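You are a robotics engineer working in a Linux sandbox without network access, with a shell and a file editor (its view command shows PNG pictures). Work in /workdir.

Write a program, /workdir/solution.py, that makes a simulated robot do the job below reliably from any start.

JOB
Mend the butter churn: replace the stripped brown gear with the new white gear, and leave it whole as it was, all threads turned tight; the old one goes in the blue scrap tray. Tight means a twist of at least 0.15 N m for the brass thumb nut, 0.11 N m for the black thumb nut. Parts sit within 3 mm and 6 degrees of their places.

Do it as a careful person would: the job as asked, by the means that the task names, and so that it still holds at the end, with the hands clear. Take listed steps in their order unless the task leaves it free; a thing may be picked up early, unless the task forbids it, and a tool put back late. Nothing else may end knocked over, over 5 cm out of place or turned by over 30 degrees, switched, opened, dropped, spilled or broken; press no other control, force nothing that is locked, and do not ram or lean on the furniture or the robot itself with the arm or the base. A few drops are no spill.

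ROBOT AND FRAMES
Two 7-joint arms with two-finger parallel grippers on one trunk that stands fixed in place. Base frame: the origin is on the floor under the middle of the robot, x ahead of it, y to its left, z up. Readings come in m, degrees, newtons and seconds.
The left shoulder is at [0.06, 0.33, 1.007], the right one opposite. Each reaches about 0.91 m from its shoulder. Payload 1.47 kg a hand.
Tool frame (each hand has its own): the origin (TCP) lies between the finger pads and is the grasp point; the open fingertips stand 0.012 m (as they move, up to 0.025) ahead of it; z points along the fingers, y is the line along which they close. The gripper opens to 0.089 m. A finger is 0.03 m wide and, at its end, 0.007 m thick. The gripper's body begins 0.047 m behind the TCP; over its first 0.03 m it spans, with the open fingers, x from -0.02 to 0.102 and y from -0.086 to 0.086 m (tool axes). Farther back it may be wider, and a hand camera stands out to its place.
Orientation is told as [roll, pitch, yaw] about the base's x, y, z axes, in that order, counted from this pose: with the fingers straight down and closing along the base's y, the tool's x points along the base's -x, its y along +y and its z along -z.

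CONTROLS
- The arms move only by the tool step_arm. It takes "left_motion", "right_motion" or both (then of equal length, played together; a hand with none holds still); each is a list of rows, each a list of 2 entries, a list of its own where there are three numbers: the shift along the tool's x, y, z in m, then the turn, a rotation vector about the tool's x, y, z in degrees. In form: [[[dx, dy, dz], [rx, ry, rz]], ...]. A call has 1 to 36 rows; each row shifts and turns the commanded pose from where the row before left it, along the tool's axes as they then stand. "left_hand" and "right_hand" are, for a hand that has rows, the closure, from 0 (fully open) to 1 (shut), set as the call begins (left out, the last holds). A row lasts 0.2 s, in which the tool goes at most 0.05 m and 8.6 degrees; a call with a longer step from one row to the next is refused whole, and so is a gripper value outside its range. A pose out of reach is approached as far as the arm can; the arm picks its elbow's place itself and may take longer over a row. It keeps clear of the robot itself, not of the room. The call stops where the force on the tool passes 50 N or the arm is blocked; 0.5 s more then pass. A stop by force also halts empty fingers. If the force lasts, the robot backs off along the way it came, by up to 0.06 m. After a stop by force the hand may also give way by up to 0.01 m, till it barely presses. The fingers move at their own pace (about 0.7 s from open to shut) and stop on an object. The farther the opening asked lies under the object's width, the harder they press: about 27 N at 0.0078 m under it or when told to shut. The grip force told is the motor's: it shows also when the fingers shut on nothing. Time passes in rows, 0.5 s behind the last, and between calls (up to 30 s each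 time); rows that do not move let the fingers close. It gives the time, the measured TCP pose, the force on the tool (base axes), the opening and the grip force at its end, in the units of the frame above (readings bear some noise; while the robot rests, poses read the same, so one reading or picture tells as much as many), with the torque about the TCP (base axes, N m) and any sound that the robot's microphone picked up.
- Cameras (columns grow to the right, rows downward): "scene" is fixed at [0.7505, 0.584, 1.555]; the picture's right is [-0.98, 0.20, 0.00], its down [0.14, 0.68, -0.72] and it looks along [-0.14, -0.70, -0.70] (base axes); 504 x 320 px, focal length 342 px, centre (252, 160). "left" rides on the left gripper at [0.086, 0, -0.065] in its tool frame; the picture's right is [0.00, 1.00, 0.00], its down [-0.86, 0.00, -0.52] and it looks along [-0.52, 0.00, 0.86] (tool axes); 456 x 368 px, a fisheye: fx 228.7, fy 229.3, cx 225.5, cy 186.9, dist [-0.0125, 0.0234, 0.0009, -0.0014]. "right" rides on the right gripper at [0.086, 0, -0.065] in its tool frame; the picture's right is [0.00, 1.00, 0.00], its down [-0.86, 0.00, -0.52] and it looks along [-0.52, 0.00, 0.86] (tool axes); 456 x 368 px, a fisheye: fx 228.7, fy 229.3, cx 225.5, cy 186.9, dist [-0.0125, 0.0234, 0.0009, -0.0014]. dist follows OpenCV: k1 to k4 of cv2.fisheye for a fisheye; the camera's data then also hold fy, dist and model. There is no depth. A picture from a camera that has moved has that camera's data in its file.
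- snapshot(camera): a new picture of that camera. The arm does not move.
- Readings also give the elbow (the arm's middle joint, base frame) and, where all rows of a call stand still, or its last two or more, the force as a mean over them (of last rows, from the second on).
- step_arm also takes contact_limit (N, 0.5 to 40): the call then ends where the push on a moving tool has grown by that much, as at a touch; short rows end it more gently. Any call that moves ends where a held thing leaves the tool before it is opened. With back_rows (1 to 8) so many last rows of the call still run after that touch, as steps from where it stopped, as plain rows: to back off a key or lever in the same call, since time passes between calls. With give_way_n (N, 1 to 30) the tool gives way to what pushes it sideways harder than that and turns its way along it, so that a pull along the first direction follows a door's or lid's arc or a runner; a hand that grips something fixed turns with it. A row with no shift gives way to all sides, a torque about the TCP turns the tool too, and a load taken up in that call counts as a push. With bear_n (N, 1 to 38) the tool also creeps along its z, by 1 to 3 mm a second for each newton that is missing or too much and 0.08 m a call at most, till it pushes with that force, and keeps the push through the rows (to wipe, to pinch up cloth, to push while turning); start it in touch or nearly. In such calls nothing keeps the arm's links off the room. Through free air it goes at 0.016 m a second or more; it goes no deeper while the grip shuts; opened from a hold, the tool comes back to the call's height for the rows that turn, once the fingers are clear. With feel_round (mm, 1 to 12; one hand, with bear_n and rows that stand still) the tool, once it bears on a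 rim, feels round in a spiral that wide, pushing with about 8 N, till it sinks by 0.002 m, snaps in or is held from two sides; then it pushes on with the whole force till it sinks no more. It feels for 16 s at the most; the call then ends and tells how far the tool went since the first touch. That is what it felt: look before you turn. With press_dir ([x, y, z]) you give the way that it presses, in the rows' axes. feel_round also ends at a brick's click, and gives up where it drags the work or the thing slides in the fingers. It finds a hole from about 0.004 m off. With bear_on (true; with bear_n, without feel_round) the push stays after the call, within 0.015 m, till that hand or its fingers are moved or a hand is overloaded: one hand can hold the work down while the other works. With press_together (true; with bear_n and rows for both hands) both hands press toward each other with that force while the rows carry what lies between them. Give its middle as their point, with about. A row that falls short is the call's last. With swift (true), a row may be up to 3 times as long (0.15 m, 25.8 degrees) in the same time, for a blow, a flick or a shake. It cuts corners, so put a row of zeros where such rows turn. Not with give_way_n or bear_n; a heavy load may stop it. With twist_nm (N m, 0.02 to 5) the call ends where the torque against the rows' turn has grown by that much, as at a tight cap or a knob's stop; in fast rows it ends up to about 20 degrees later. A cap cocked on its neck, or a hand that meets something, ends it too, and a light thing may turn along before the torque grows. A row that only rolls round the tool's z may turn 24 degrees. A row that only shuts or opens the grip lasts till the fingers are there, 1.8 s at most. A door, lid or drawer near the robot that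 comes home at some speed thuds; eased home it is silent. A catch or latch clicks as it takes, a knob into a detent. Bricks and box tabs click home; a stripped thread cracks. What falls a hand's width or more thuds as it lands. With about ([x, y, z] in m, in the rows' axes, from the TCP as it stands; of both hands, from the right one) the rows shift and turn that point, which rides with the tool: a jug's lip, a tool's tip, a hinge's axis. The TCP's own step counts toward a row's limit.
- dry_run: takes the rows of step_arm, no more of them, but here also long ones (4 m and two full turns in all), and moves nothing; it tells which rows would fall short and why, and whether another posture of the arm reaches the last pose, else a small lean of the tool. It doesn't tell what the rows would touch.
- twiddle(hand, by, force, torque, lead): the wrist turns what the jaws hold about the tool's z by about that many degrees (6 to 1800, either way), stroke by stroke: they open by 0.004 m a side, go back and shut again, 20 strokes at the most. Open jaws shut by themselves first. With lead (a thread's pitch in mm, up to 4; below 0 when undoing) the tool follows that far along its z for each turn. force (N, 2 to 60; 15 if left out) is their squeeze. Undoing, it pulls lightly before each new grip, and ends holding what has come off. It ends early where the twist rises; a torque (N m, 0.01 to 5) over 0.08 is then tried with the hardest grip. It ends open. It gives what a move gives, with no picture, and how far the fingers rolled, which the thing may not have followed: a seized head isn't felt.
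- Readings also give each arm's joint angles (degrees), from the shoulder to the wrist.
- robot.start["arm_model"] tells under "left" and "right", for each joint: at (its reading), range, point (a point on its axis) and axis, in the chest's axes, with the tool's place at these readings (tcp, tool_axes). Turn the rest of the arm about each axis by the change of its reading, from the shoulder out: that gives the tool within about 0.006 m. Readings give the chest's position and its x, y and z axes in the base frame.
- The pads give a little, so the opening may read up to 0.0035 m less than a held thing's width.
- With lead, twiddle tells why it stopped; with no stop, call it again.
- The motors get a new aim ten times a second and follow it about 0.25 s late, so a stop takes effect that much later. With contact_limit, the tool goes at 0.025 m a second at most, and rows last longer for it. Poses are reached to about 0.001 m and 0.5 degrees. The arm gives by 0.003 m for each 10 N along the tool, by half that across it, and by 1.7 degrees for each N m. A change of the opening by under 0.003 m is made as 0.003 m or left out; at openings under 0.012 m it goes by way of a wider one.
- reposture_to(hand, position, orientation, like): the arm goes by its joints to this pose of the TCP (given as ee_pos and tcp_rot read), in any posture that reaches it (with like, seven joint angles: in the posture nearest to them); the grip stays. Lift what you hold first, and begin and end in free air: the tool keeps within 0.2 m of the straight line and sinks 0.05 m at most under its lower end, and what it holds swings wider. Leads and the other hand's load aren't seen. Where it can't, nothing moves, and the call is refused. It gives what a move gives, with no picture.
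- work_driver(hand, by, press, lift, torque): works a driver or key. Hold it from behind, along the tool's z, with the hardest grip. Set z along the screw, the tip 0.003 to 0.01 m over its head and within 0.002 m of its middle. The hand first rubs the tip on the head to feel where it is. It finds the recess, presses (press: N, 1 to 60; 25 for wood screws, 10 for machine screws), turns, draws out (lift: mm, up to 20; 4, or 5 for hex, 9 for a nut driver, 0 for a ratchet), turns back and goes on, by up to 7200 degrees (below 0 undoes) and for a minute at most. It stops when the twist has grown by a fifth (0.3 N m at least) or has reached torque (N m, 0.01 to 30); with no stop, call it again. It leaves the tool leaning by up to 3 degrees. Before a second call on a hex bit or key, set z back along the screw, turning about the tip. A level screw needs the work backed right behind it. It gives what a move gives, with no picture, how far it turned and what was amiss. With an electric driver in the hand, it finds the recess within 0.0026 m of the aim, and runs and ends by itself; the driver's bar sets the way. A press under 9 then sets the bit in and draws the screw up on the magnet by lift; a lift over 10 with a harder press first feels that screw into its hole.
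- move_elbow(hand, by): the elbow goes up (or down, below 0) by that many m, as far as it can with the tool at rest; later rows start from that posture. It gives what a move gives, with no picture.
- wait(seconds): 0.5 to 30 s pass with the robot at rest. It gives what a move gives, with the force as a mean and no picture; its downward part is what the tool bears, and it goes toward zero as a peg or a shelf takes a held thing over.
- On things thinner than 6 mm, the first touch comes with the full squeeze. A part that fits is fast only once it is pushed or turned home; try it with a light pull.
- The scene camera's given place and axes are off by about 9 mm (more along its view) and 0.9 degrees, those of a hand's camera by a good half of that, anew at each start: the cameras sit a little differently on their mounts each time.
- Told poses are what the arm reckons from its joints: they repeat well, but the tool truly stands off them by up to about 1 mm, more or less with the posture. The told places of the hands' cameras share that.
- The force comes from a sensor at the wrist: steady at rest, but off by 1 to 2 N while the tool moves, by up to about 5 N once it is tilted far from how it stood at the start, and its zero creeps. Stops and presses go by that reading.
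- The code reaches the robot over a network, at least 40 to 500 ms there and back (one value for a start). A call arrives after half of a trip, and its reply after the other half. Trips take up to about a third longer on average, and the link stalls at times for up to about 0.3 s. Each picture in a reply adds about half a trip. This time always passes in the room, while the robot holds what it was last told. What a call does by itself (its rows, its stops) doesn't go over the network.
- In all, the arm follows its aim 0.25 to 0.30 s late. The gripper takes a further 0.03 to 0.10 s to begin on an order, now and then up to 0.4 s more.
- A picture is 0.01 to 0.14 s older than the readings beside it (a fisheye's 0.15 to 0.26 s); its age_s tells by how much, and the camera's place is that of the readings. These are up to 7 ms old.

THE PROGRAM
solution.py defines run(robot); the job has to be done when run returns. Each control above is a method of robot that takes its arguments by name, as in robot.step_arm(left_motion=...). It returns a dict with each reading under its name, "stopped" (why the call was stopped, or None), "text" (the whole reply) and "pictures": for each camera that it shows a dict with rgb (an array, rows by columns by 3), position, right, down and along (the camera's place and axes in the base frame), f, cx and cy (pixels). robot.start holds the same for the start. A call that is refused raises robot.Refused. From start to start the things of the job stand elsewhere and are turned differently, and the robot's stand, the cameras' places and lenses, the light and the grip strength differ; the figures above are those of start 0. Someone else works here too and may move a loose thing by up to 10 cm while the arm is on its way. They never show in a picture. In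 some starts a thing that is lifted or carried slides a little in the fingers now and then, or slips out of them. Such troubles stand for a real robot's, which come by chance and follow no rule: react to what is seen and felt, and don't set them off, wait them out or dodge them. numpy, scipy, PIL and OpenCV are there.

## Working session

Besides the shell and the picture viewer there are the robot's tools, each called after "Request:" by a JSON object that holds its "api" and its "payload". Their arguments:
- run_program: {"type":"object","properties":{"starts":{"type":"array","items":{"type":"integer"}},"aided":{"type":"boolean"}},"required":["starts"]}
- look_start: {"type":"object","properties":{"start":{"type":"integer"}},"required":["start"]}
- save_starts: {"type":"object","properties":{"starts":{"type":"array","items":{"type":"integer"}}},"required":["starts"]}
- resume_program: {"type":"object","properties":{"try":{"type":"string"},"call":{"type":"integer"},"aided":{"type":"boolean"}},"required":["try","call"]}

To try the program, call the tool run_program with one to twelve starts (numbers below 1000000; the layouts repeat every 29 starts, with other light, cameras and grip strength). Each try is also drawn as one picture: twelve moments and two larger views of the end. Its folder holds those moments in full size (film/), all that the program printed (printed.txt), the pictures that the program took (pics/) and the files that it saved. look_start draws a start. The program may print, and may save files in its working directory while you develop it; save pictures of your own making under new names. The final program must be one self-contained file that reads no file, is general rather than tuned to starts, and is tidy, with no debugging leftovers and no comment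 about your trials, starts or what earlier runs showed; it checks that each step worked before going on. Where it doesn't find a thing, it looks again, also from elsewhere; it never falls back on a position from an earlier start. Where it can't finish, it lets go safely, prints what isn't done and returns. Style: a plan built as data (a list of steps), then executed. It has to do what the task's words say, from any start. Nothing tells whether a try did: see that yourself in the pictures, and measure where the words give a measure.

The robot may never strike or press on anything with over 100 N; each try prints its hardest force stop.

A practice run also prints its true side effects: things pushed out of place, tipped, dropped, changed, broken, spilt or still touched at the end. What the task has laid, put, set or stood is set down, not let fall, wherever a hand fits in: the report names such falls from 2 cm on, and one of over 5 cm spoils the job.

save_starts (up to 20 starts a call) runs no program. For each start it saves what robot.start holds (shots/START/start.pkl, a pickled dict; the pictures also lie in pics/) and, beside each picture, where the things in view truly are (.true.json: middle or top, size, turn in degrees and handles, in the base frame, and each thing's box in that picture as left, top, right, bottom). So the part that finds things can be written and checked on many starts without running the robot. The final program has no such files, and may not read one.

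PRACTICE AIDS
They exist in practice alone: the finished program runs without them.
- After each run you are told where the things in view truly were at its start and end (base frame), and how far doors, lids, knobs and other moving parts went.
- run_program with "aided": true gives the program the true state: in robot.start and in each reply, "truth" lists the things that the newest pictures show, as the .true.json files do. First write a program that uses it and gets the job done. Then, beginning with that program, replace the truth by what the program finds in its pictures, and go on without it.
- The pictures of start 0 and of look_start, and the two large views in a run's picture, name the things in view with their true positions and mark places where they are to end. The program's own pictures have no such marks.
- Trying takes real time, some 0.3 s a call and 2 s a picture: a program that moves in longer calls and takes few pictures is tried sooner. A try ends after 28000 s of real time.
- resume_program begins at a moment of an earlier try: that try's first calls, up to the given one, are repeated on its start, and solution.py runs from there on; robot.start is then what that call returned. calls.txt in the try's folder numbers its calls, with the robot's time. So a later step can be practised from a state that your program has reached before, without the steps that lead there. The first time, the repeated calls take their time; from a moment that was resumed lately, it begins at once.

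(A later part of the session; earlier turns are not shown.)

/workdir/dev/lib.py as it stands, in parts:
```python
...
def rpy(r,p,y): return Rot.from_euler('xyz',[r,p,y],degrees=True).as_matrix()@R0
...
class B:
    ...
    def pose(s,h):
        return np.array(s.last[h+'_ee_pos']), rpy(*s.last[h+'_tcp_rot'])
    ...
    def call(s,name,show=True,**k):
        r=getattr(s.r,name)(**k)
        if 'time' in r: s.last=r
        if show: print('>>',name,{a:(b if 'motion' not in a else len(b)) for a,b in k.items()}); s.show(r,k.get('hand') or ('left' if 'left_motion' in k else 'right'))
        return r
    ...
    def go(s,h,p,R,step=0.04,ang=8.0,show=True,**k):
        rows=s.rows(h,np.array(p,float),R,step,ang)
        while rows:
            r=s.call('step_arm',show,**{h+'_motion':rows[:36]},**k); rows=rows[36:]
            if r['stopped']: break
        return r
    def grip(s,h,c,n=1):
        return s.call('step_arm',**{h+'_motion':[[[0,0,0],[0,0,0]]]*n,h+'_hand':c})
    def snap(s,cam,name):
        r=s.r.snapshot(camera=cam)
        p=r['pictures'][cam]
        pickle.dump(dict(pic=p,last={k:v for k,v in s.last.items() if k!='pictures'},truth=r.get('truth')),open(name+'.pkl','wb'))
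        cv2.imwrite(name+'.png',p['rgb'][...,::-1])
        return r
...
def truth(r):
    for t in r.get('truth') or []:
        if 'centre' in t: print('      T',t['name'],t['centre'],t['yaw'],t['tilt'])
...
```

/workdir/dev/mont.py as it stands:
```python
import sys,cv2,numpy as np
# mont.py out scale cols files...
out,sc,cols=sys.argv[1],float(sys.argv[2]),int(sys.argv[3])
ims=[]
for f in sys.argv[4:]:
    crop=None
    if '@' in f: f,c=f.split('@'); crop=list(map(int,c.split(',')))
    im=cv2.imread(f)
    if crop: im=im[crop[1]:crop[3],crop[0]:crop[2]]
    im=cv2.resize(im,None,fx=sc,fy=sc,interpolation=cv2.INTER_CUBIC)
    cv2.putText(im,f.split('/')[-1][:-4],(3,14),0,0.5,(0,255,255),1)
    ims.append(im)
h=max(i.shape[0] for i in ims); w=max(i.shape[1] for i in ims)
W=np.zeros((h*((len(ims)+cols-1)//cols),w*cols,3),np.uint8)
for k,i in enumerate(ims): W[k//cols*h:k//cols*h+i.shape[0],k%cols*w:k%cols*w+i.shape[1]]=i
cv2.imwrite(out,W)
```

Request:
{"api": "resume_program", "payload": {"try": "runs/004_start0", "call": 39, "aided": true}}

```text
start 0: the program ran to its end; ended at 248 s after 8 calls; force stops 0; side effects: churn crank nut is still touched; picture: runs/005_start0/film.png
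truly, at the start (base frame, m): butter churn middle [0.626, -0.189, 0.855], turned -106.0 degrees; new white gear middle [0.843, 0.022, 0.77], turned 73.0 degrees; gear cover middle [0.615, -0.227, 0.917], turned -106.0 degrees; churn crank middle [0.6, -0.281, 0.963], turned -106.0 degrees; brass thumb nut middle [0.626, -0.19, 0.929], turned -106.0 degrees; black thumb nut middle [0.609, -0.251, 0.969], turned -106.0 degrees; stripped brown gear middle [0.609, -0.251, 0.93], turned -106.0 degrees; churn scrap top [0.619, 0.16, 0.744], turned -95.0 degrees; blue scrap tray middle [0.619, 0.16, 0.751], turned -95.0 degrees
truly, at the end (base frame, m): butter churn middle [0.626, -0.189, 0.855], turned -106.0 degrees; new white gear middle [0.843, 0.022, 0.77], turned 73.0 degrees; gear cover middle [0.616, -0.227, 0.917], turned -106.0 degrees; churn crank middle [0.599, -0.281, 0.963], turned -105.0 degrees; brass thumb nut middle [0.626, -0.19, 0.929], turned -106.0 degrees; black thumb nut middle [0.608, -0.251, 1.0], turned -7.0 degrees; stripped brown gear middle [0.609, -0.251, 0.931], turned -105.0 degrees; churn scrap top [0.619, 0.16, 0.744], turned -95.0 degrees; blue scrap tray middle [0.619, 0.16, 0.751], turned -95.0 degrees
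>> twiddle {'hand': 'right', 'by': -720, 'lead': -1.0, 'torque': 0.5, 'force': 30}
   time: 148.4 | p: [0.6087 -0.2511 0.9936] | r: [-0.4 -0.5 -106.0] | force: [0.1 0.0 -0.1] | mean force: [0.06 -0.01 -0.22] | tq: [-0.01 0.02 0.01] | w: 0.0375 | gf: 0.1 | fingers rolled: -720.0 | strokes: 6
[[0.609, -0.251, 0.972]]
>> twiddle {'hand': 'right', 'by': -720, 'lead': -1.0, 'torque': 0.5, 'force': 30}
   time: 211.4 | p: [0.6089 -0.2506 0.9958] | r: [0.4 -1.1 -106.0] | force: [0.0 0.1 -0.1] | mean force: [-0.03 0.06 -0.09] | tq: [-0.01 0.02 0.01] | w: 0.0375 | gf: 0.1 | fingers rolled: -720.0 | strokes: 6
[[0.609, -0.251, 0.974]]
>> twiddle {'hand': 'right', 'by': -720, 'lead': -1.0, 'torque': 0.5, 'force': 30}
   time: 245.1 | p: [0.6081 -0.2505 1.0023] | r: [-0.2 -0.4 -6.1] | force: [-0.1 0.0 -0.6] | tq: [0.01 -0.01 0.02] | w: 0.0248 | gf: 26.6 | fingers rolled: -460.0 | strokes: 4 | stopped: it has come off its thread and is still held
[[0.608, -0.251, 0.98]]
>> step_arm {'right_motion': 5}
   time: 247.3 | p: [0.6077 -0.2507 1.0216] | r: [-0.2 -0.4 -6.1] | force: [0.0 0.1 -0.3] | tq: [-0.01 0.01 0.01] | w: 0.0248 | gf: 27.3
      T butter churn [0.626, -0.189, 0.855] -106.0 0
      T new white gear [0.843, 0.022, 0.77] 73.0 0
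      T gear cover [0.616, -0.227, 0.917] -106.0 0
      T churn crank [0.599, -0.281, 0.963] -105.0 4
      T brass thumb nut [0.626, -0.19, 0.929] -106.0 0
      T black thumb nut [0.608, -0.251, 1.0] -7.0 2
      T stripped brown gear [0.609, -0.251, 0.931] -105.0 1
      T blue scrap tray [0.619, 0.16, 0.751] -95.0 0
```

```bash
cd /workdir && cp dev/lib.py solution.py; cat >> solution.py <<'EOF'
def tp(r,n): return [t for t in r['truth'] if t['name']==n][0]
def run(robot):
    b=B(robot); h='right'
    R=rpy(0,0,-16)
    b.go(h,[0.60,-0.40,1.03],R)
    b.go(h,[0.60,-0.40,0.785],R)
    b.snap(h,'c0')
    b.go(h,[0.60,-0.40,0.75],R,step=0.002,contact_limit=3)
    b.grip(h,0.5)
    b.go(h,[0.60,-0.40,0.82],R)
    truth(b.snap(h,'c1'))
    b.go(h,[0.60,-0.40,1.03],R)
    b.grip(h,0)
    b.go(h,[0.63,-0.28,1.015],R)
    b.snap(h,'c2')
    b.go(h,[0.55,-0.255,1.03],R)
    b.go(h,[0.565,-0.265,0.985],rpy(0,-45,-16))
    b.snap(h,'c3')
    b.go(h,[0.55,-0.255,1.03],R)
    R=rpy(0,0,-106)
    d=np.array([np.cos(np.radians(-105.5)),np.sin(np.radians(-105.5)),0])
    g=np.array([0.609,-0.251,0])+d*0.033
    b.go(h,g+[0,0,1.03],R)
    b.grip(h,0.6)
    b.snap(h,'c4')
    b.go(h,g+[0,0,0.962],R,step=0.004,contact_limit=4)
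    b.snap(h,'c5')
    b.grip(h,1)
    b.snap(h,'c6')
    b.go(h,g+[0,0,0.972],R,step=0.002,contact_limit=15)
    b.go(h,g+[0,0,1.01],R,step=0.002,contact_limit=15)
    truth(b.snap(h,'c7'))
EOF
```

```text
(no output)
```

Request:
{"api": "resume_program", "payload": {"try": "runs/005_start0", "call": 47, "aided": true}}

```text
start 0: the program ran to its end; ended at 289 s after 25 calls; force stops 0; side effects: churn crank is still touched; picture: runs/006_start0/film.png
truly, at the start (base frame, m): butter churn middle [0.626, -0.189, 0.855], turned -106.0 degrees; new white gear middle [0.843, 0.022, 0.77], turned 73.0 degrees; gear cover middle [0.615, -0.227, 0.917], turned -106.0 degrees; churn crank middle [0.6, -0.281, 0.963], turned -106.0 degrees; brass thumb nut middle [0.626, -0.19, 0.929], turned -106.0 degrees; black thumb nut middle [0.609, -0.251, 0.969], turned -106.0 degrees; stripped brown gear middle [0.609, -0.251, 0.93], turned -106.0 degrees; churn scrap top [0.619, 0.16, 0.744], turned -95.0 degrees; blue scrap tray middle [0.619, 0.16, 0.751], turned -95.0 degrees
truly, at the end (base frame, m): butter churn middle [0.626, -0.189, 0.855], turned -106.0 degrees; new white gear middle [0.843, 0.022, 0.77], turned 73.0 degrees; gear cover middle [0.616, -0.227, 0.917], turned -106.0 degrees; churn crank middle [0.601, -0.281, 1.012], turned -106.0 degrees; brass thumb nut middle [0.626, -0.19, 0.929], turned -106.0 degrees; black thumb nut middle [0.6, -0.4, 0.748], turned -16.0 degrees; stripped brown gear middle [0.609, -0.25, 0.93], turned -106.0 degrees; churn scrap top [0.619, 0.16, 0.744], turned -95.0 degrees; blue scrap tray middle [0.619, 0.16, 0.751], turned -95.0 degrees
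| gf: 0.0
>> step_arm {'right_motion': 1, 'right_hand': 0}
   time: 261.7 | p: [0.5995 -0.4 1.0308] | r: [-0.1 0.0 -15.9] | force: [0.0 -0.1 -0.4] | mean force: [-0.12 0.06 -0.29] | tq: [0.02 0.01 0.01] | w: 0.0883 | gf: 0.1
>> step_arm {'right_motion': 4}
   time: 263.3 | p: [0.6314 -0.2803 1.0146] | r: [-0.2 0.1 -16.1] | force: [0.1 0.0 -0.1] | tq: [0.01 0.01 0.02] | w: 0.0883 | gf: 0.0
>> step_arm {'right_motion': 3}
   time: 265.4 | p: [0.5497 -0.2547 1.0303] | r: [-0.1 0.0 -16.1] | force: [-0.1 0.0 0.1] | tq: [0.01 -0.01 0.01] | w: 0.0883 | gf: 0.0
>> step_arm {'right_motion': 6}
   time: 267.4 | p: [0.565 -0.2644 0.985] | r: [0.5 -45.2 -16.4] | force: [-0.8 1.0 0.0] | tq: [-0.11 -0.01 0.01] | w: 0.0883 | gf: 0.1
>> step_arm {'right_motion': 6}
   time: 269.9 | p: [0.5499 -0.255 1.0296] | r: [0.1 0.1 -16.1] | force: [-0.4 0.5 -0.2] | tq: [-0.08 -0.05 0.0] | w: 0.0883 | gf: 0.1
>> step_arm {'right_motion': 12}
   time: 273.2 | p: [0.6004 -0.2834 1.0298] | r: [0.0 0.1 -105.9] | force: [-0.1 0.2 -0.3] | tq: [-0.03 -0.02 0.02] | w: 0.0883 | gf: 0.1
>> step_arm {'right_motion': 1, 'right_hand': 0.6}
   time: 274.7 | p: [0.6004 -0.2834 1.0298] | r: [0.0 0.1 -105.8] | force: [-0.4 0.2 -0.2] | mean force: [-0.24 0.15 -0.3] | tq: [-0.03 -0.06 0.01] | w: 0.0357 | gf: 0.0
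>> step_arm {'right_motion': 17, 'contact_limit': 4}
   time: 279.4 | p: [0.6004 -0.2837 0.961] | r: [0.0 -0.4 -105.8] | force: [0.0 0.3 0.0] | tq: [-0.04 0.01 0.01] | w: 0.0357 | gf: 0.1
>> step_arm {'right_motion': 1, 'right_hand': 1}
   time: 281.3 | p: [0.6005 -0.2836 0.9615] | r: [0.0 -0.4 -105.8] | force: [-0.2 0.3 0.0] | mean force: [-0.11 0.29 -0.13] | tq: [-0.04 0.01 0.02] | w: 0.014 | gf: 27.3
>> step_arm {'right_motion': 6, 'contact_limit': 15}
   time: 283.8 | p: [0.6005 -0.2827 0.9721] | r: [0.0 0.1 -106.3] | force: [-0.3 -0.1 -0.7] | tq: [-0.03 0.0 0.01] | w: 0.014 | gf: 26.9
>> step_arm {'right_motion': 19, 'contact_limit': 15}
   time: 288.4 | p: [0.6007 -0.2823 1.0105] | r: [0.0 0.1 -105.8] | force: [-0.2 0.1 -1.0] | tq: [-0.01 -0.02 0.02] | w: 0.014 | gf: 27.2
      T butter churn [0.626, -0.189, 0.855] -106.0 0
      T new white gear [0.843, 0.022, 0.77] 73.0 0
      T gear cover [0.616, -0.227, 0.917] -106.0 0
      T churn crank [0.601, -0.281, 1.012] -106.0 5
      T brass thumb nut [0.626, -0.19, 0.929] -106.0 0
      T black thumb nut [0.6, -0.4, 0.748] -16.0 0
      T stripped brown gear [0.609, -0.25, 0.93] -106.0 0
      T blue scrap tray [0.619, 0.16, 0.751] -95.0 0
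```

```bash
cd /workdir/runs/006_start0; head -14 printed.txt | grep -v " T " | cut -c1-250; python3 ../../dev/mont.py /tmp/m.png 2 3 c1.png@80,70,380,330 c2.png@80,70,380,330 c3.png@80,70,380,330 c4.png@80,70,380,330 c6.png@80,70,380,330 c7.png@80,70,380,330
```

```text
>> step_arm {'right_motion': 4}
   time: 249.4 | p: [0.6006 -0.3995 1.0303] | r: [0.1 -0.1 -15.9] | force: [-0.1 0.1 -0.2] | tq: [-0.01 0.0 0.0] | w: 0.0248 | gf: 26.2
>> step_arm {'right_motion': 7}
   time: 251.7 | p: [0.5999 -0.4003 0.7858] | r: [0.1 -0.2 -15.9] | force: [-0.1 0.5 0.1] | tq: [-0.07 0.0 0.01] | w: 0.0248 | gf: 26.2
>> step_arm {'right_motion': 18, 'contact_limit': 3}
   time: 254.8 | p: [0.5997 -0.4 0.7701] | r: [0.1 -0.1 -15.9] | force: [-0.2 0.0 0.1] | tq: [-0.01 -0.03 0.0] | w: 0.0248 | gf: 27.1 | stopped in row 10 (right hand): touch
>> step_arm {'right_motion': 1, 'right_hand': 0.5}
   time: 256.2 | p: [0.5997 -0.4 0.77] | r: [0.1 -0.1 -15.9] | force: [-0.2 0.2 -0.1] | mean force: [-0.25 0.08 -0.07] | tq: [-0.03 -0.02 0.0] | w: 0.0444 | gf: 0.0
>> step_arm {'right_motion': 2}
   time: 257.5 | p: [0.6 -0.3999 0.8193] | r: [-0.2 0.3 -15.9] | force: [-0.1 0.0 -0.3] | tq: [0.0 -0.01 0.01] | w: 0.0444 | gf: 0.0
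```

View /tmp/m.png

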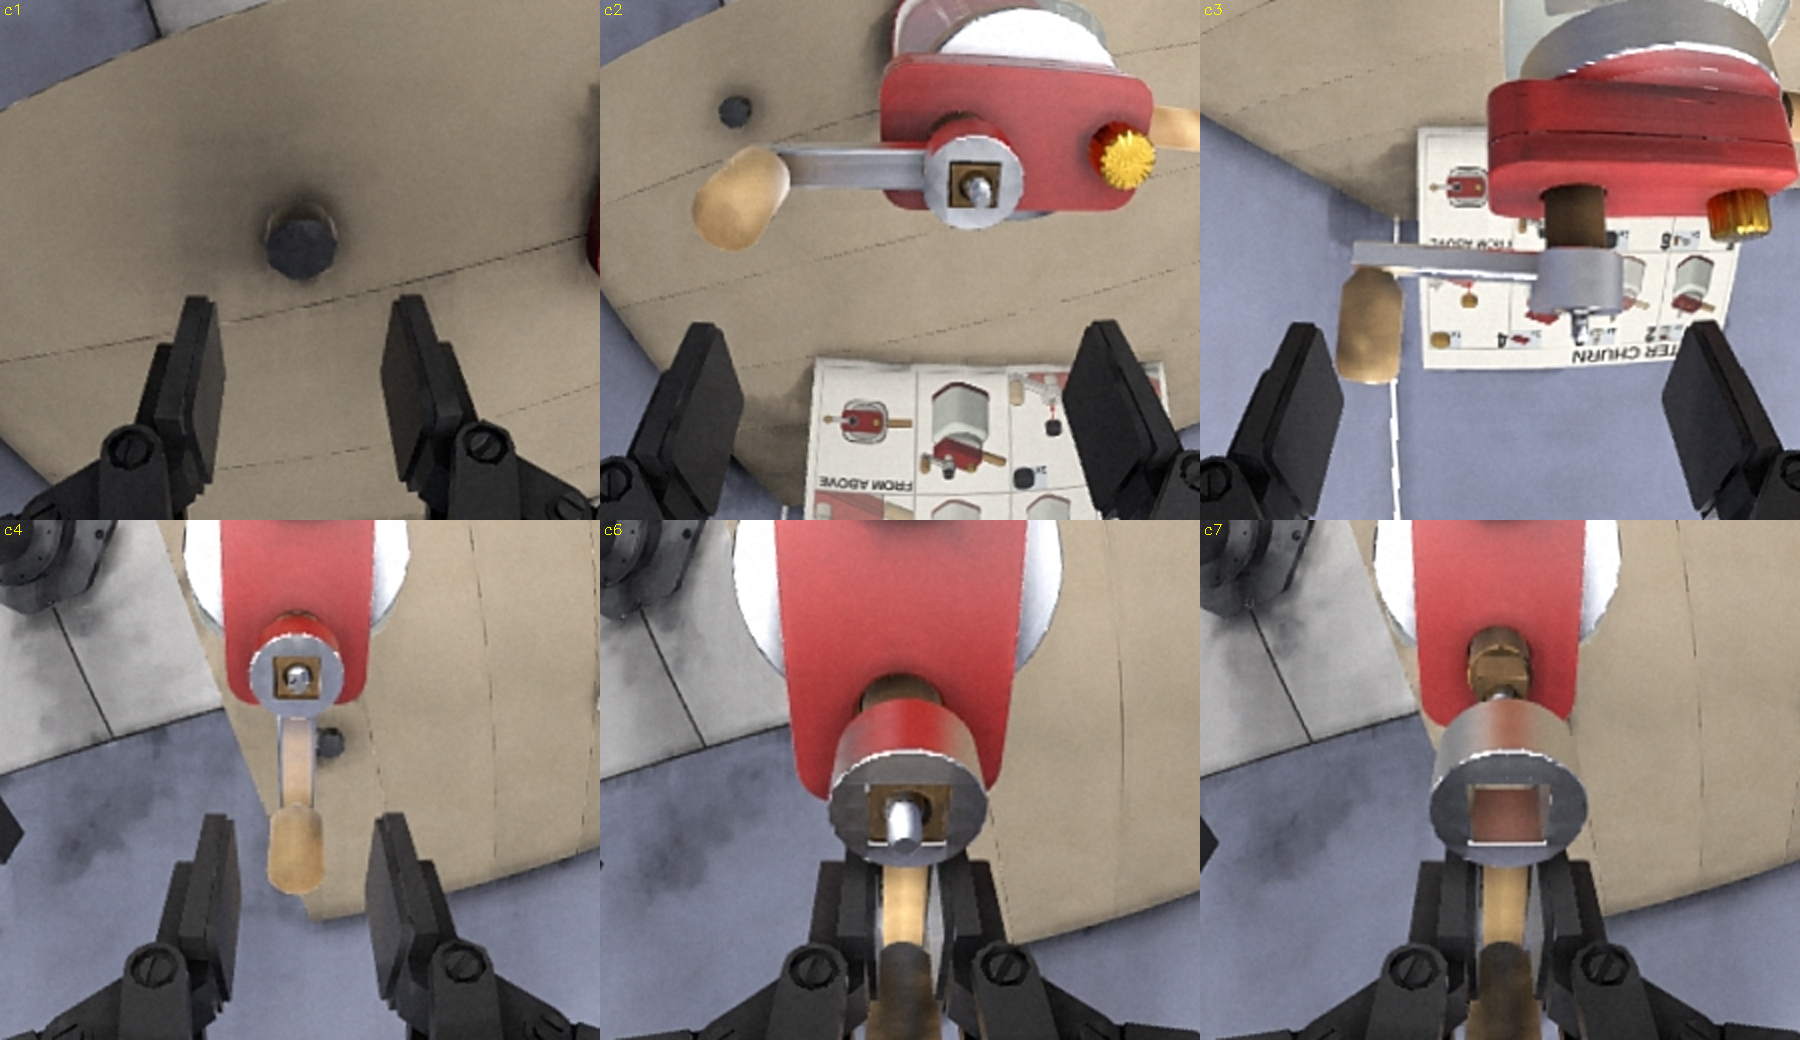

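```bash
cd /workdir && cp dev/lib.py solution.py; cat >> solution.py <<'EOF'
def tp(r,n): return [t for t in r['truth'] if t['name']==n][0]
def run(robot):
    b=B(robot); h='right'
    R=rpy(0,0,-106)
    b.go(h,[0.70,-0.42,1.03],R,show=False)
    b.go(h,[0.70,-0.42,0.785],R,show=False)
    b.go(h,[0.70,-0.42,0.75],R,step=0.002,contact_limit=3)
    b.grip(h,0.55)
    b.go(h,[0.70,-0.42,0.83],R,show=False)
    print(tp(b.snap(h,'d0'),'churn crank'))
    b.go(h,[0.70,-0.42,1.03],R,show=False)
    b.go(h,[0.626,-0.19,1.03],R,show=False)
    b.go(h,[0.626,-0.19,0.96],R,show=False)
    b.go(h,[0.626,-0.19,0.93],R,step=0.002,contact_limit=3)
    p,_=b.pose(h)
    b.go(h,p+[0,0,0.003],R)
    for i in range(8):
        r=b.call('twiddle',hand=h,by=-1080,lead=-1.0,torque=0.5,force=30)
        rr=b.snap(h,'d1')
        print(tp(rr,'brass thumb nut')['centre'],tp(rr,'butter churn'))
        if r['right_grip_force']>5: break
    p,R=b.pose(h)
    b.go(h,p+[0,0,0.06],R,step=0.01,show=False)
    print(tp(b.snap(h,'d2'),'brass thumb nut'))
    R=rpy(0,0,-16)
    b.go(h,[0.60,-0.47,1.03],R,show=False)
    b.go(h,[0.60,-0.47,0.785],R,show=False)
    b.go(h,[0.60,-0.47,0.75],R,step=0.002,contact_limit=3)
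    b.grip(h,0.5)
    b.go(h,[0.60,-0.47,0.82],R,show=False)
    b.snap(h,'d3')
    b.go(h,[0.60,-0.47,1.03],R,show=False)
    b.grip(h,0)
    b.go(h,[0.65,-0.235,1.0],R,show=False)
    b.snap(h,'d4')
    R=rpy(0,0,-106)
    b.go(h,[0.616,-0.227,1.0],R,show=False)
    b.go(h,[0.616,-0.227,0.9345],R,step=0.004,contact_limit=4)
    b.grip(h,1)
    b.snap(h,'d5')
    b.go(h,[0.616,-0.227,1.0],R,step=0.002,contact_limit=15)
    truth(b.snap(h,'d6'))
EOF
```

```text
(no output)
```

Request:
{"api": "resume_program", "payload": {"try": "runs/006_start0", "call": 72, "aided": true}}

```text
start 0: the program ran to its end; ended at 564 s after 37 calls; force stops 0; side effects: none; picture: runs/007_start0/film.png
truly, at the start (base frame, m): butter churn middle [0.626, -0.189, 0.855], turned -106.0 degrees; new white gear middle [0.843, 0.022, 0.77], turned 73.0 degrees; gear cover middle [0.615, -0.227, 0.917], turned -106.0 degrees; churn crank middle [0.6, -0.281, 0.963], turned -106.0 degrees; brass thumb nut middle [0.626, -0.19, 0.929], turned -106.0 degrees; black thumb nut middle [0.609, -0.251, 0.969], turned -106.0 degrees; stripped brown gear middle [0.609, -0.251, 0.93], turned -106.0 degrees; churn scrap top [0.619, 0.16, 0.744], turned -95.0 degrees; blue scrap tray middle [0.619, 0.16, 0.751], turned -95.0 degrees
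truly, at the end (base frame, m): butter churn middle [0.627, -0.192, 0.855], turned -45.0 degrees; new white gear middle [0.843, 0.022, 0.77], turned 73.0 degrees; gear cover middle [0.655, -0.22, 0.917], turned -45.0 degrees; churn crank middle [0.701, -0.419, 0.762], turned -106.0 degrees; brass thumb nut middle [0.597, -0.469, 0.747], turned -133.0 degrees; black thumb nut middle [0.6, -0.4, 0.748], turned -16.0 degrees; stripped brown gear middle [0.673, -0.237, 0.93], turned -45.0 degrees; churn scrap top [0.619, 0.16, 0.744], turned -95.0 degrees; blue scrap tray middle [0.619, 0.16, 0.751], turned -95.0 degrees; butter churn leaflet middle [1.032, -0.273, 0.873], turned -110.0 degrees
7, -0.192, 0.855], 'size': [0.187, 0.116, 0.23], 'yaw': -45.0, 'tilt': 0, 'foot_top_z': [0.74, 0.97]}
>> twiddle {'hand': 'right', 'by': -1080, 'lead': -1.0, 'torque': 0.5, 'force': 30}
   time: 531.4 | p: [0.6321 -0.1913 0.96] | r: [-0.9 0.7 13.8] | force: [0.3 -0.1 -0.8] | tq: [0.01 0.04 0.0] | w: 0.0237 | gf: 27.1 | fingers rolled: -180.0 | strokes: 2 | stopped: it has come off its thread and is still held
[0.628, -0.193, 0.939] {'name': 'butter churn', 'centre': [0.627, -0.192, 0.855], 'size': [0.187, 0.116, 0.23], 'yaw': -45.0, 'tilt': 0, 'foot_top_z': [0.74, 0.97]}
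{'name': 'brass thumb nut', 'centre': [0.628, -0.192, 1.0], 'size': [0.024, 0.024, 0.015], 'yaw': -104.0, 'tilt': 2, 'foot_top_z': [0.992, 1.008]}
>> step_arm {'right_motion': 17, 'contact_limit': 3}
   time: 542.4 | p: [0.6004 -0.4707 0.7686] | r: [0.0 0.1 -16.1] | force: [0.0 0.0 -0.2] | tq: [-0.01 0.0 0.02] | w: 0.0237 | gf: 26.8 | stopped in row 11 (right hand): touch
>> step_arm {'right_motion': 1, 'right_hand': 0.5}
   time: 543.6 | p: [0.6004 -0.4707 0.7686] | r: [0.0 0.1 -16.1] | force: [0.0 0.2 -0.1] | mean force: [0.1 0.12 -0.19] | tq: [-0.03 0.0 0.01] | w: 0.0439 | gf: 0.0
>> step_arm {'right_motion': 1, 'right_hand': 0}
   time: 548.9 | p: [0.6004 -0.4701 1.0305] | r: [0.0 0.0 -16.0] | force: [0.1 0.0 -0.3] | mean force: [0.05 0.09 -0.31] | tq: [-0.01 0.01 0.02] | w: 0.0888 | gf: 0.0
>> step_arm {'right_motion': 17, 'contact_limit': 4}
   time: 557.6 | p: [0.6164 -0.227 0.9734] | r: [0.4 0.0 -105.9] | force: [-0.6 -0.1 0.9] | tq: [-0.01 -0.03 0.01] | w: 0.0888 | gf: 0.3 | stopped in row 9 (right hand): touch
>> step_arm {'right_motion': 1, 'right_hand': 1}
   time: 559.2 | p: [0.6159 -0.2269 0.9735] | r: [-0.1 0.0 -105.9] | force: [0.1 0.0 -0.3] | mean force: [0.14 0.02 -0.02] | tq: [0.0 0.02 0.02] | w: 0.0 | gf: 21.8
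>> step_arm {'right_motion': 14, 'contact_limit': 15}
   time: 563.3 | p: [0.616 -0.2267 0.9999] | r: [0.0 0.0 -105.9] | force: [-0.2 -0.2 -0.4] | tq: [0.02 -0.04 0.01] | w: 0.0 | gf: 22.1
      T butter churn [0.627, -0.192, 0.855] -45.0 0
      T new white gear [0.843, 0.022, 0.77] 73.0 0
      T gear cover [0.655, -0.22, 0.917] -45.0 0
      T churn crank [0.701, -0.419, 0.762] -106.0 0
      T brass thumb nut [0.597, -0.469, 0.747] -133.0 0
      T black thumb nut [0.6, -0.4, 0.748] -16.0 0
      T stripped brown gear [0.673, -0.237, 0.93] -45.0 0
      T blue scrap tray [0.619, 0.16, 0.751] -95.0 0
      T butter churn leaflet [1.032, -0.273, 0.873] -110.0 0
```

```bash
cd /workdir/runs/007_start0; head -24 printed.txt | grep -v " T " | cut -c1-300; python3 ../../dev/mont.py /tmp/m.png 2 3 d0.png@80,70,380,330 d1.png@80,70,380,330 d2.png@80,70,380,330 d3.png@80,70,380,330 d4.png@80,70,380,330 d6.png@80,70,380,330
```

```text
>> step_arm {'right_motion': 17, 'contact_limit': 3}
   time: 296.4 | p: [0.7007 -0.4206 0.7652] | r: [0.0 -0.3 -106.0] | force: [0.3 0.3 -0.1] | tq: [-0.05 -0.03 0.01] | w: 0.014 | gf: 26.8 | stopped in row 12 (right hand): touch
>> step_arm {'right_motion': 1, 'right_hand': 0.55}
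   time: 297.8 | p: [0.7007 -0.4205 0.7652] | r: [0.0 -0.3 -106.0] | force: [-0.3 0.2 -0.2] | mean force: [-0.14 0.28 -0.17] | tq: [-0.02 -0.05 0.02] | w: 0.04 | gf: 0.0
{'name': 'churn crank', 'centre': [0.701, -0.419, 0.762], 'size': [0.092, 0.03, 0.045], 'yaw': -106.0, 'tilt': 0, 'foot_top_z': [0.74, 0.785]}
>> step_arm {'right_motion': 16, 'contact_limit': 3}
   time: 307.7 | p: [0.626 -0.1891 0.9461] | r: [-0.2 0.2 -105.9] | force: [-0.4 0.2 0.4] | tq: [-0.04 -0.02 0.01] | w: 0.04 | gf: 0.1 | stopped in row 10 (right hand): touch
>> step_arm {'right_motion': 1}
   time: 308.7 | p: [0.6257 -0.1891 0.9492] | r: [0.3 0.2 -105.9] | force: [-0.6 0.1 -0.4] | tq: [-0.01 -0.07 0.0] | w: 0.04 | gf: 0.1
>> twiddle {'hand': 'right', 'by': -1080, 'lead': -1.0, 'torque': 0.5, 'force': 30}
   time: 375.2 | p: [0.6267 -0.1902 0.9511] | r: [0.3 0.1 13.7] | force: [-0.3 0.2 -0.3] | mean force: [-0.18 0.16 -0.34] | tq: [-0.02 -0.04 0.01] | w: 0.0357 | gf: 0.0 | fingers rolled: -840.0 | strokes: 6
[0.626, -0.19, 0.931] {'name': 'butter churn', 'centre': [0.626, -0.189, 0.855], 'size': [0.187, 0.116, 0.23], 'yaw': -106.0, 'tilt': 0, 'foot_top_z': [0.74, 0.97]}
>> twiddle {'hand': 'right', 'by': -1080, 'lead': -1.0, 'torque': 0.5, 'force': 30}
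   time: 450.2 | p: [0.6255 -0.1903 0.9532] | r: [-0.3 0.9 13.8] | force: [0.2 0.1 -0.1] | mean force: [0.13 0.06 -0.21] | tq: [-0.02 0.05 0.01] | w: 0.0357 | gf: 0.2 | fingers rolled: -900.0 | strokes: 6
[0.626, -0.19, 0.933] {'name': 'butter churn', 'centre': [0.626, -0.189, 0.855], 'size': [0.187, 0.116, 0.23], 'yaw': -106.0, 'tilt': 0, 'foot_top_z': [0.74, 0.97]}
>> twiddle {'hand': 'right', 'by': -1080, 'lead': -1.0, 'torque': 0.5, 'force': 30}
   time: 513.5 | p: [0.6243 -0.1942 0.9548] | r: [-0.8 0.7 13.7] | force: [0.2 0.1 -0.2] | mean force: [0.07 0.0 -0.26] | tq: [-0.02 0.03 0.01] | w: 0.0361 | gf: 0.1 | fingers rolled: -720.0 | strokes: 5
[0.628, -0.193, 0.934] {'name': 'butter churn', 'centre': [0.627, -0.192, 0.855], 'size': [0.187, 0.116, 0.23], 'yaw': -45.0, 'tilt': 0, 'foot_top_z': [0.74, 0.97]}
>> twiddle {'hand': 'right', 'by': -1080, 'lead': -1.0, 'torque': 0.5, 'force': 30}
   time: 531.4 | p: [0.6321 -0.1913 0.96] | r: [-0.9 0.7 13.8] | force: [0.3 -0.1 -0.8] | tq: [0.01 0.04 0.0] | w: 0.0237 | gf: 27.1 | fingers rolled: -180.0 | strokes: 2 | stopped: it has come off its thread and is still held
[0.628, -0.193, 0.939] {'name': 'butter churn', 'centre': [0.627, -0.192, 0.855], 'size': [0.187, 0.116, 0.23], 'yaw': -45.0, 'tilt': 0, 'foot_top_z': [0.74, 0.97]}
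{'name': 'brass thumb nut', 'centre': [0.628, -0.192, 1.0], 'size': [0.024, 0.024, 0.015], 'yaw': -104.0, 'tilt': 2, 'foot_top_z': [0.992, 1.008]}
>> step_arm {'right_motion': 17, 'contact_limit': 3}
   time: 542.4 | p: [0.6004 -0.4707 0.7686] | r: [0.0 0.1 -16.1] | force: [0.0 0.0 -0.2] | tq: [-0.01 0.0 0.02] | w: 0.0237 | gf: 26.8 | stopped in row 11 (right hand): touch
```

View /tmp/m.png

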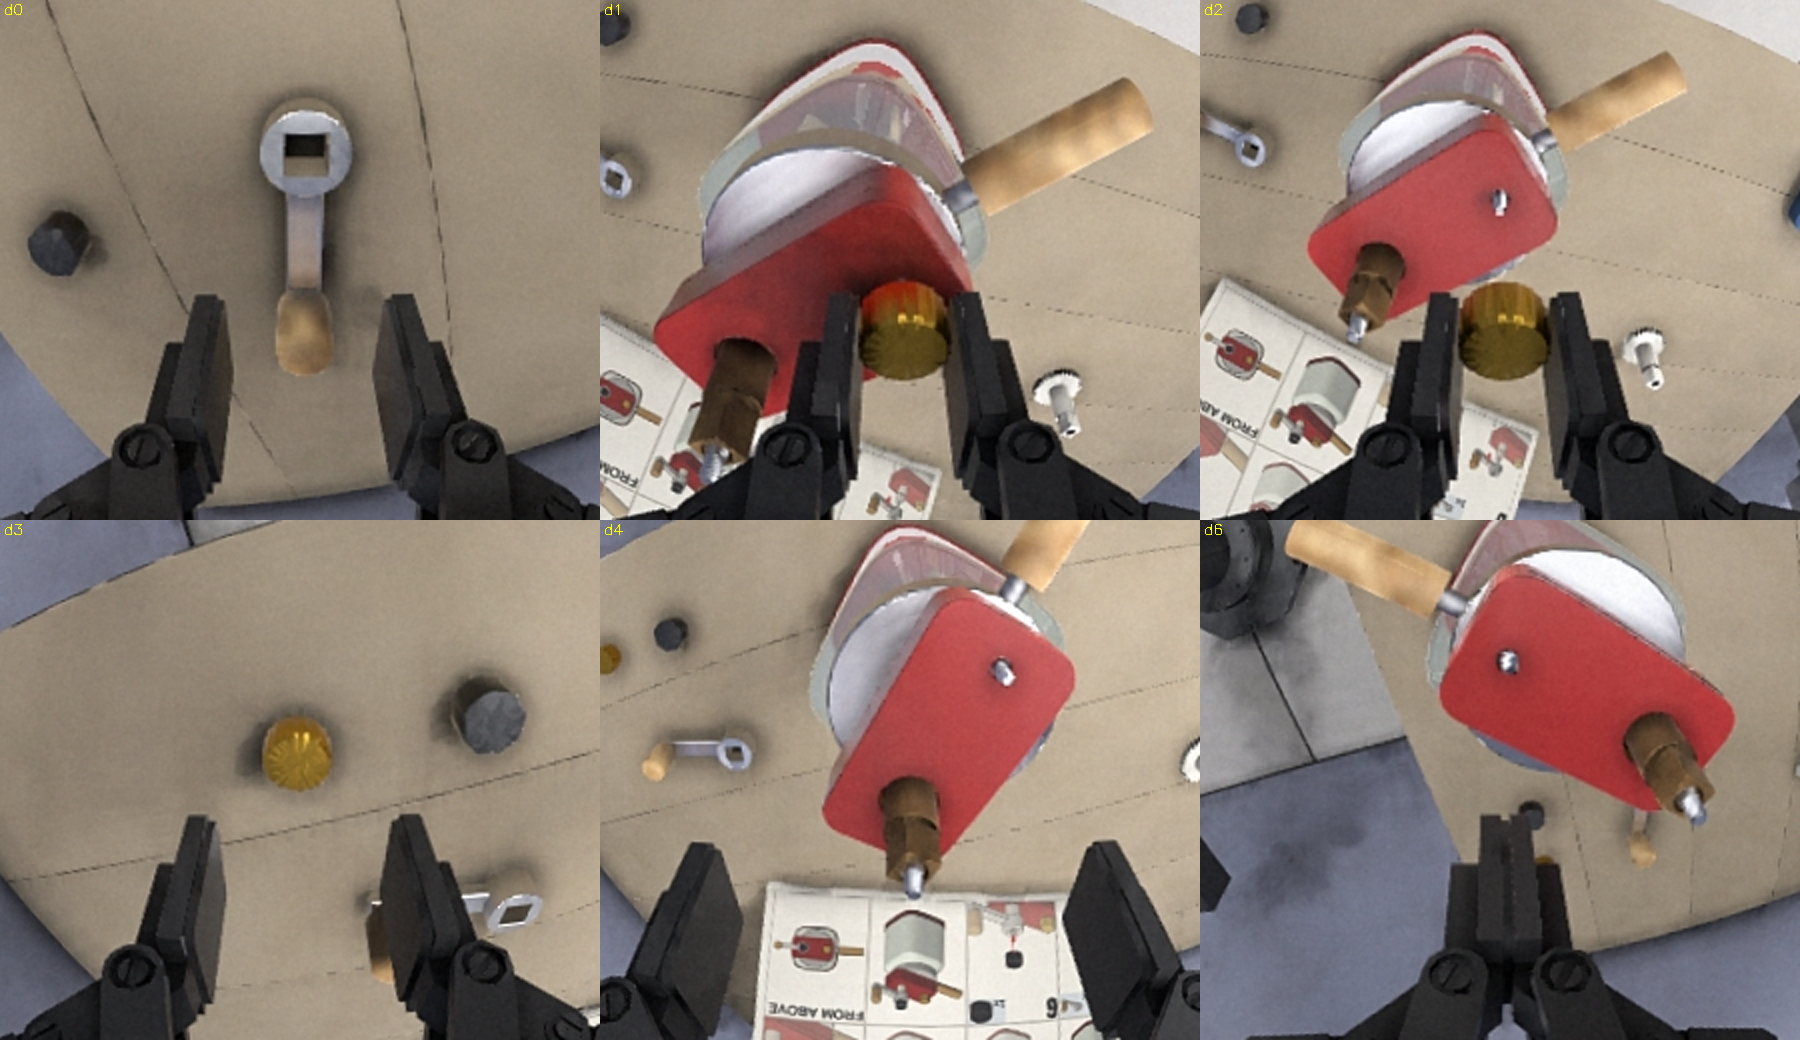

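```bash
cd /workdir && grep -n "twiddle" runs/007_start0/calls.txt; tail -3 runs/007_start0/calls.txt; cp dev/lib.py solution.py; cat >> solution.py <<'EOF'
def tp(r,n): return [t for t in r['truth'] if t['name']==n][0]
def run(robot):
    b=B(robot); h='right'
    p,R=b.pose(h)
    for y in [-16,-46,-76]:
        b.go(h,p,rpy(0,0,y),show=False)
        b.snap('scene','e%d'%-y)
    b.go(h,p,R,show=False)
    for i in range(10):
        r=b.call('twiddle',hand=h,by=-140,lead=-1.0,torque=0.5,force=30)
        rr=b.snap(h,'e_%d'%i)
        print(tp(rr,'brass thumb nut'),tp(rr,'butter churn')['yaw'])
        if r['right_grip_force']>5: break
EOF
```

```text
38:38 85.4 s twiddle
40:40 148.4 s twiddle
42:42 211.4 s twiddle
44:44 245.1 s twiddle
84:84 375.2 s twiddle
86:86 450.2 s twiddle
88:88 513.5 s twiddle
90:90 531.4 s twiddle
107 559.5 s snapshot
108 563.3 s step_arm
109 563.5 s snapshot
```

Request:
{"api": "resume_program", "payload": {"try": "runs/007_start0", "call": 87, "aided": true}}

```text
start 0: the program ran to its end; ended at 543 s after 15 calls; force stops 0; side effects: churn cover nut is still touched; picture: runs/008_start0/film.png
truly, at the start (base frame, m): butter churn middle [0.626, -0.189, 0.855], turned -106.0 degrees; new white gear middle [0.843, 0.022, 0.77], turned 73.0 degrees; gear cover middle [0.615, -0.227, 0.917], turned -106.0 degrees; churn crank middle [0.6, -0.281, 0.963], turned -106.0 degrees; brass thumb nut middle [0.626, -0.19, 0.929], turned -106.0 degrees; black thumb nut middle [0.609, -0.251, 0.969], turned -106.0 degrees; stripped brown gear middle [0.609, -0.251, 0.93], turned -106.0 degrees; churn scrap top [0.619, 0.16, 0.744], turned -95.0 degrees; blue scrap tray middle [0.619, 0.16, 0.751], turned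 -95.0 degrees
truly, at the end (base frame, m): butter churn middle [0.626, -0.188, 0.855], turned -106.0 degrees; new white gear middle [0.843, 0.022, 0.77], turned 73.0 degrees; gear cover middle [0.615, -0.226, 0.917], turned -106.0 degrees; churn crank middle [0.701, -0.419, 0.762], turned -106.0 degrees; brass thumb nut middle [0.626, -0.19, 0.939], turned 12.0 degrees; black thumb nut middle [0.6, -0.4, 0.748], turned -16.0 degrees; stripped brown gear middle [0.609, -0.25, 0.93], turned -106.0 degrees; churn scrap top [0.619, 0.16, 0.744], turned -95.0 degrees; blue scrap tray middle [0.619, 0.16, 0.751], turned -95.0 degrees; butter churn leaflet middle [1.032, -0.273, 0.873], turned -110.0 degrees
>> twiddle {'hand': 'right', 'by': -140, 'lead': -1.0, 'torque': 0.5, 'force': 30}
   time: 488.7 | p: [0.6261 -0.1898 0.9534] | r: [-0.6 0.2 -26.1] | force: [0.1 0.1 -0.3] | mean force: [0.03 0.03 -0.24] | tq: [-0.02 0.02 0.01] | w: 0.0357 | gf: 0.1 | fingers rolled: -140.0 | strokes: 3
{'name': 'brass thumb nut', 'centre': [0.626, -0.19, 0.934], 'size': [0.024, 0.024, 0.015], 'yaw': -27.0, 'tilt': 0, 'foot_top_z': [0.926, 0.941]} -106.0
>> twiddle {'hand': 'right', 'by': -140, 'lead': -1.0, 'torque': 0.5, 'force': 30}
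   time: 507.0 | p: [0.6263 -0.1898 0.9533] | r: [-0.5 0.1 -6.4] | force: [0.0 0.0 -0.2] | mean force: [-0.01 -0.01 -0.31] | tq: [-0.01 0.01 0.02] | w: 0.0361 | gf: 0.0 | fingers rolled: -140.0 | strokes: 2
{'name': 'brass thumb nut', 'centre': [0.626, -0.19, 0.934], 'size': [0.024, 0.024, 0.015], 'yaw': 112.0, 'tilt': 0, 'foot_top_z': [0.926, 0.941]} -106.0
>> twiddle {'hand': 'right', 'by': -140, 'lead': -1.0, 'torque': 0.5, 'force': 30}
   time: 525.9 | p: [0.6261 -0.1898 0.9534] | r: [-0.4 0.2 13.5] | force: [0.0 -0.1 -0.2] | mean force: [-0.12 -0.06 -0.17] | tq: [0.0 0.0 0.02] | w: 0.0361 | gf: 0.1 | fingers rolled: -140.0 | strokes: 2
{'name': 'brass thumb nut', 'centre': [0.626, -0.19, 0.934], 'size': [0.024, 0.024, 0.015], 'yaw': -108.0, 'tilt': 0, 'foot_top_z': [0.927, 0.942]} -106.0
>> twiddle {'hand': 'right', 'by': -140, 'lead': -1.0, 'torque': 0.5, 'force': 30}
   time: 542.3 | p: [0.6257 -0.1896 0.9585] | r: [-0.4 0.2 13.4] | force: [0.1 0.0 -1.1] | tq: [0.0 0.02 0.0] | w: 0.0237 | gf: 27.2 | fingers rolled: -120.0 | strokes: 2 | stopped: it has come off its thread and is still held
{'name': 'brass thumb nut', 'centre': [0.626, -0.19, 0.939], 'size': [0.024, 0.024, 0.015], 'yaw': 12.0, 'tilt': 1, 'foot_top_z': [0.932, 0.947]} -106.0
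```

```bash
cd /workdir; tail -1 runs/008_start0/calls.txt; cp dev/lib.py solution.py; cat >> solution.py <<'EOF'
def tp(r,n): return [t for t in r['truth'] if t['name']==n][0]
def run(robot):
    b=B(robot); h='right'
    p,R=b.pose(h)
    b.go(h,p+[0,0,0.06],R,step=0.01,show=False)
    R=rpy(0,0,-16)
    b.go(h,[0.60,-0.47,1.03],R,show=False)
    b.go(h,[0.60,-0.47,0.785],R,show=False)
    b.go(h,[0.60,-0.47,0.75],R,step=0.002,contact_limit=3,show=False)
    b.grip(h,0.5)
    b.go(h,[0.60,-0.47,0.82],R,show=False)
    b.go(h,[0.60,-0.47,1.03],R,show=False)
    b.grip(h,0.1)
    R=rpy(0,0,-106)
    b.go(h,[0.615,-0.226,1.03],R,show=False)
    b.go(h,[0.615,-0.226,0.935],R,step=0.004,contact_limit=4)
    b.grip(h,1)
    b.snap(h,'d5')
    b.go(h,[0.615,-0.226,1.01],R,step=0.002,contact_limit=15)
    print(tp(b.snap(h,'d6'),'gear cover'))
    b.go(h,[0.69,-0.53,1.03],R,show=False)
    b.go(h,[0.69,-0.53,0.785],R,show=False)
    b.go(h,[0.69,-0.53,0.75],R,step=0.002,contact_limit=3)
    b.grip(h,0.1)
    b.go(h,[0.69,-0.53,0.84],R,show=False)
    print(tp(b.snap(h,'d7'),'gear cover'))
    b.go(h,[0.69,-0.53,1.03],R,show=False)
    b.grip(h,0)
    b.go(h,[0.67,-0.245,1.0],rpy(0,0,-16),show=False)
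    b.snap(h,'d8')
    b.go(h,[0.60,-0.275,1.0],R,show=False)
    b.snap(h,'d9')
    b.go(h,[0.609,-0.25,1.0],R,show=False)
    b.grip(h,0.55)
    b.go(h,[0.609,-0.25,0.96],R,step=0.004,contact_limit=4)
    b.grip(h,1)
    b.snap(h,'d10')
    b.go(h,[0.609,-0.25,1.045],R,step=0.002,contact_limit=15)
    truth(b.snap(h,'d11'))
EOF
```

```text
102 542.6 s snapshot
```

Request:
{"api": "resume_program", "payload": {"try": "runs/008_start0", "call": 102, "aided": true}}

```text
start 0: the program ran to its end; ended at 622 s after 35 calls; force stops 0; side effects: churn worn gear is still touched; picture: runs/009_start0/film.png
truly, at the start (base frame, m): butter churn middle [0.626, -0.189, 0.855], turned -106.0 degrees; new white gear middle [0.843, 0.022, 0.77], turned 73.0 degrees; gear cover middle [0.615, -0.227, 0.917], turned -106.0 degrees; churn crank middle [0.6, -0.281, 0.963], turned -106.0 degrees; brass thumb nut middle [0.626, -0.19, 0.929], turned -106.0 degrees; black thumb nut middle [0.609, -0.251, 0.969], turned -106.0 degrees; stripped brown gear middle [0.609, -0.251, 0.93], turned -106.0 degrees; churn scrap top [0.619, 0.16, 0.744], turned -95.0 degrees; blue scrap tray middle [0.619, 0.16, 0.751], turned -95.0 degrees
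truly, at the end (base frame, m): butter churn middle [0.626, -0.188, 0.855], turned -106.0 degrees; new white gear middle [0.843, 0.022, 0.77], turned 73.0 degrees; gear cover middle [0.69, -0.529, 0.745], turned -106.0 degrees; churn crank middle [0.701, -0.419, 0.762], turned -106.0 degrees; brass thumb nut middle [0.6, -0.47, 0.747], turned -17.0 degrees; black thumb nut middle [0.6, -0.4, 0.748], turned -16.0 degrees; stripped brown gear middle [0.609, -0.25, 1.016], turned -106.0 degrees; churn scrap top [0.619, 0.16, 0.744], turned -95.0 degrees; blue scrap tray middle [0.619, 0.16, 0.751], turned -95.0 degrees
581.2 | p: [0.615 -0.2259 1.0104] | r: [0.0 0.1 -105.9] | force: [0.3 -0.1 -1.9] | tq: [0.0 0.04 0.0] | w: 0.058 | gf: 26.8
{'name': 'gear cover', 'centre': [0.615, -0.225, 0.993], 'size': [0.108, 0.058, 0.01], 'yaw': -106.0, 'tilt': 0, 'foot_top_z': [0.988, 0.998]}
>> step_arm {'right_motion': 18, 'contact_limit': 3}
   time: 590.2 | p: [0.6904 -0.5299 0.7622] | r: [-0.1 0.1 -106.4] | force: [-0.1 0.2 -0.2] | tq: [-0.07 0.08 -0.01] | w: 0.058 | gf: 27.0 | stopped in row 14 (right hand): touch
>> step_arm {'right_motion': 1, 'right_hand': 0.1}
   time: 591.4 | p: [0.6904 -0.5299 0.7622] | r: [-0.1 0.1 -106.4] | force: [0.0 0.1 0.2] | mean force: [0.04 0.04 -0.08] | tq: [-0.02 0.0 0.01] | w: 0.0796 | gf: 0.1
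{'name': 'gear cover', 'centre': [0.69, -0.529, 0.745], 'size': [0.108, 0.058, 0.01], 'yaw': -106.0, 'tilt': 0, 'foot_top_z': [0.74, 0.75]}
>> step_arm {'right_motion': 1, 'right_hand': 0}
   time: 596.4 | p: [0.6904 -0.5296 1.0302] | r: [0.0 0.1 -105.9] | force: [0.2 -0.3 -0.3] | mean force: [0.06 -0.22 -0.34] | tq: [0.05 0.02 0.01] | w: 0.0888 | gf: 0.1
>> step_arm {'right_motion': 1, 'right_hand': 0.55}
   time: 606.2 | p: [0.6093 -0.2498 1.0] | r: [0.1 0.1 -105.9] | force: [0.2 -0.1 -0.3] | mean force: [0.13 -0.04 -0.19] | tq: [0.01 0.02 0.01] | w: 0.0405 | gf: 0.2
>> step_arm {'right_motion': 11, 'contact_limit': 4}
   time: 609.2 | p: [0.6094 -0.2497 0.9609] | r: [0.0 0.0 -105.8] | force: [0.0 -0.2 -0.1] | tq: [0.01 0.0 0.01] | w: 0.0405 | gf: 0.1
>> step_arm {'right_motion': 1, 'right_hand': 1}
   time: 610.7 | p: [0.6095 -0.2498 0.9608] | r: [0.1 0.1 -105.8] | force: [-0.1 -0.3 -0.2] | mean force: [0.04 -0.17 -0.26] | tq: [0.02 -0.01 0.01] | w: 0.0205 | gf: 26.4
>> step_arm {'right_motion': 36, 'contact_limit': 15}
   time: 619.2 | p: [0.609 -0.2499 1.0322] | r: [0.1 0.1 -105.8] | force: [0.1 -0.3 -0.6] | tq: [0.03 0.02 0.01] | w: 0.0205 | gf: 27.0
>> step_arm {'right_motion': 7, 'contact_limit': 15}
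   time: 621.4 | p: [0.609 -0.2499 1.0467] | r: [0.1 0.1 -105.8] | force: [0.1 -0.1 -0.6] | tq: [0.0 0.01 0.0] | w: 0.0205 | gf: 26.7
      T butter churn [0.626, -0.188, 0.855] -106.0 0
      T new white gear [0.843, 0.022, 0.77] 73.0 0
      T gear cover [0.69, -0.529, 0.745] -106.0 0
      T churn crank [0.701, -0.419, 0.762] -106.0 0
      T brass thumb nut [0.6, -0.47, 0.747] -17.0 0
      T black thumb nut [0.6, -0.4, 0.748] -16.0 0
      T stripped brown gear [0.609, -0.25, 1.016] -106.0 0
      T blue scrap tray [0.619, 0.16, 0.751] -95.0 0
```

```bash
cd /workdir/runs/009_start0; python3 ../../dev/mont.py /tmp/m.png 2 3 d6.png@80,70,380,330 d7.png@80,70,380,330 d8.png@80,70,380,330 d9.png@80,70,380,330 d10.png@80,70,380,330 d11.png@80,70,380,330
```

```text
(no output)
```

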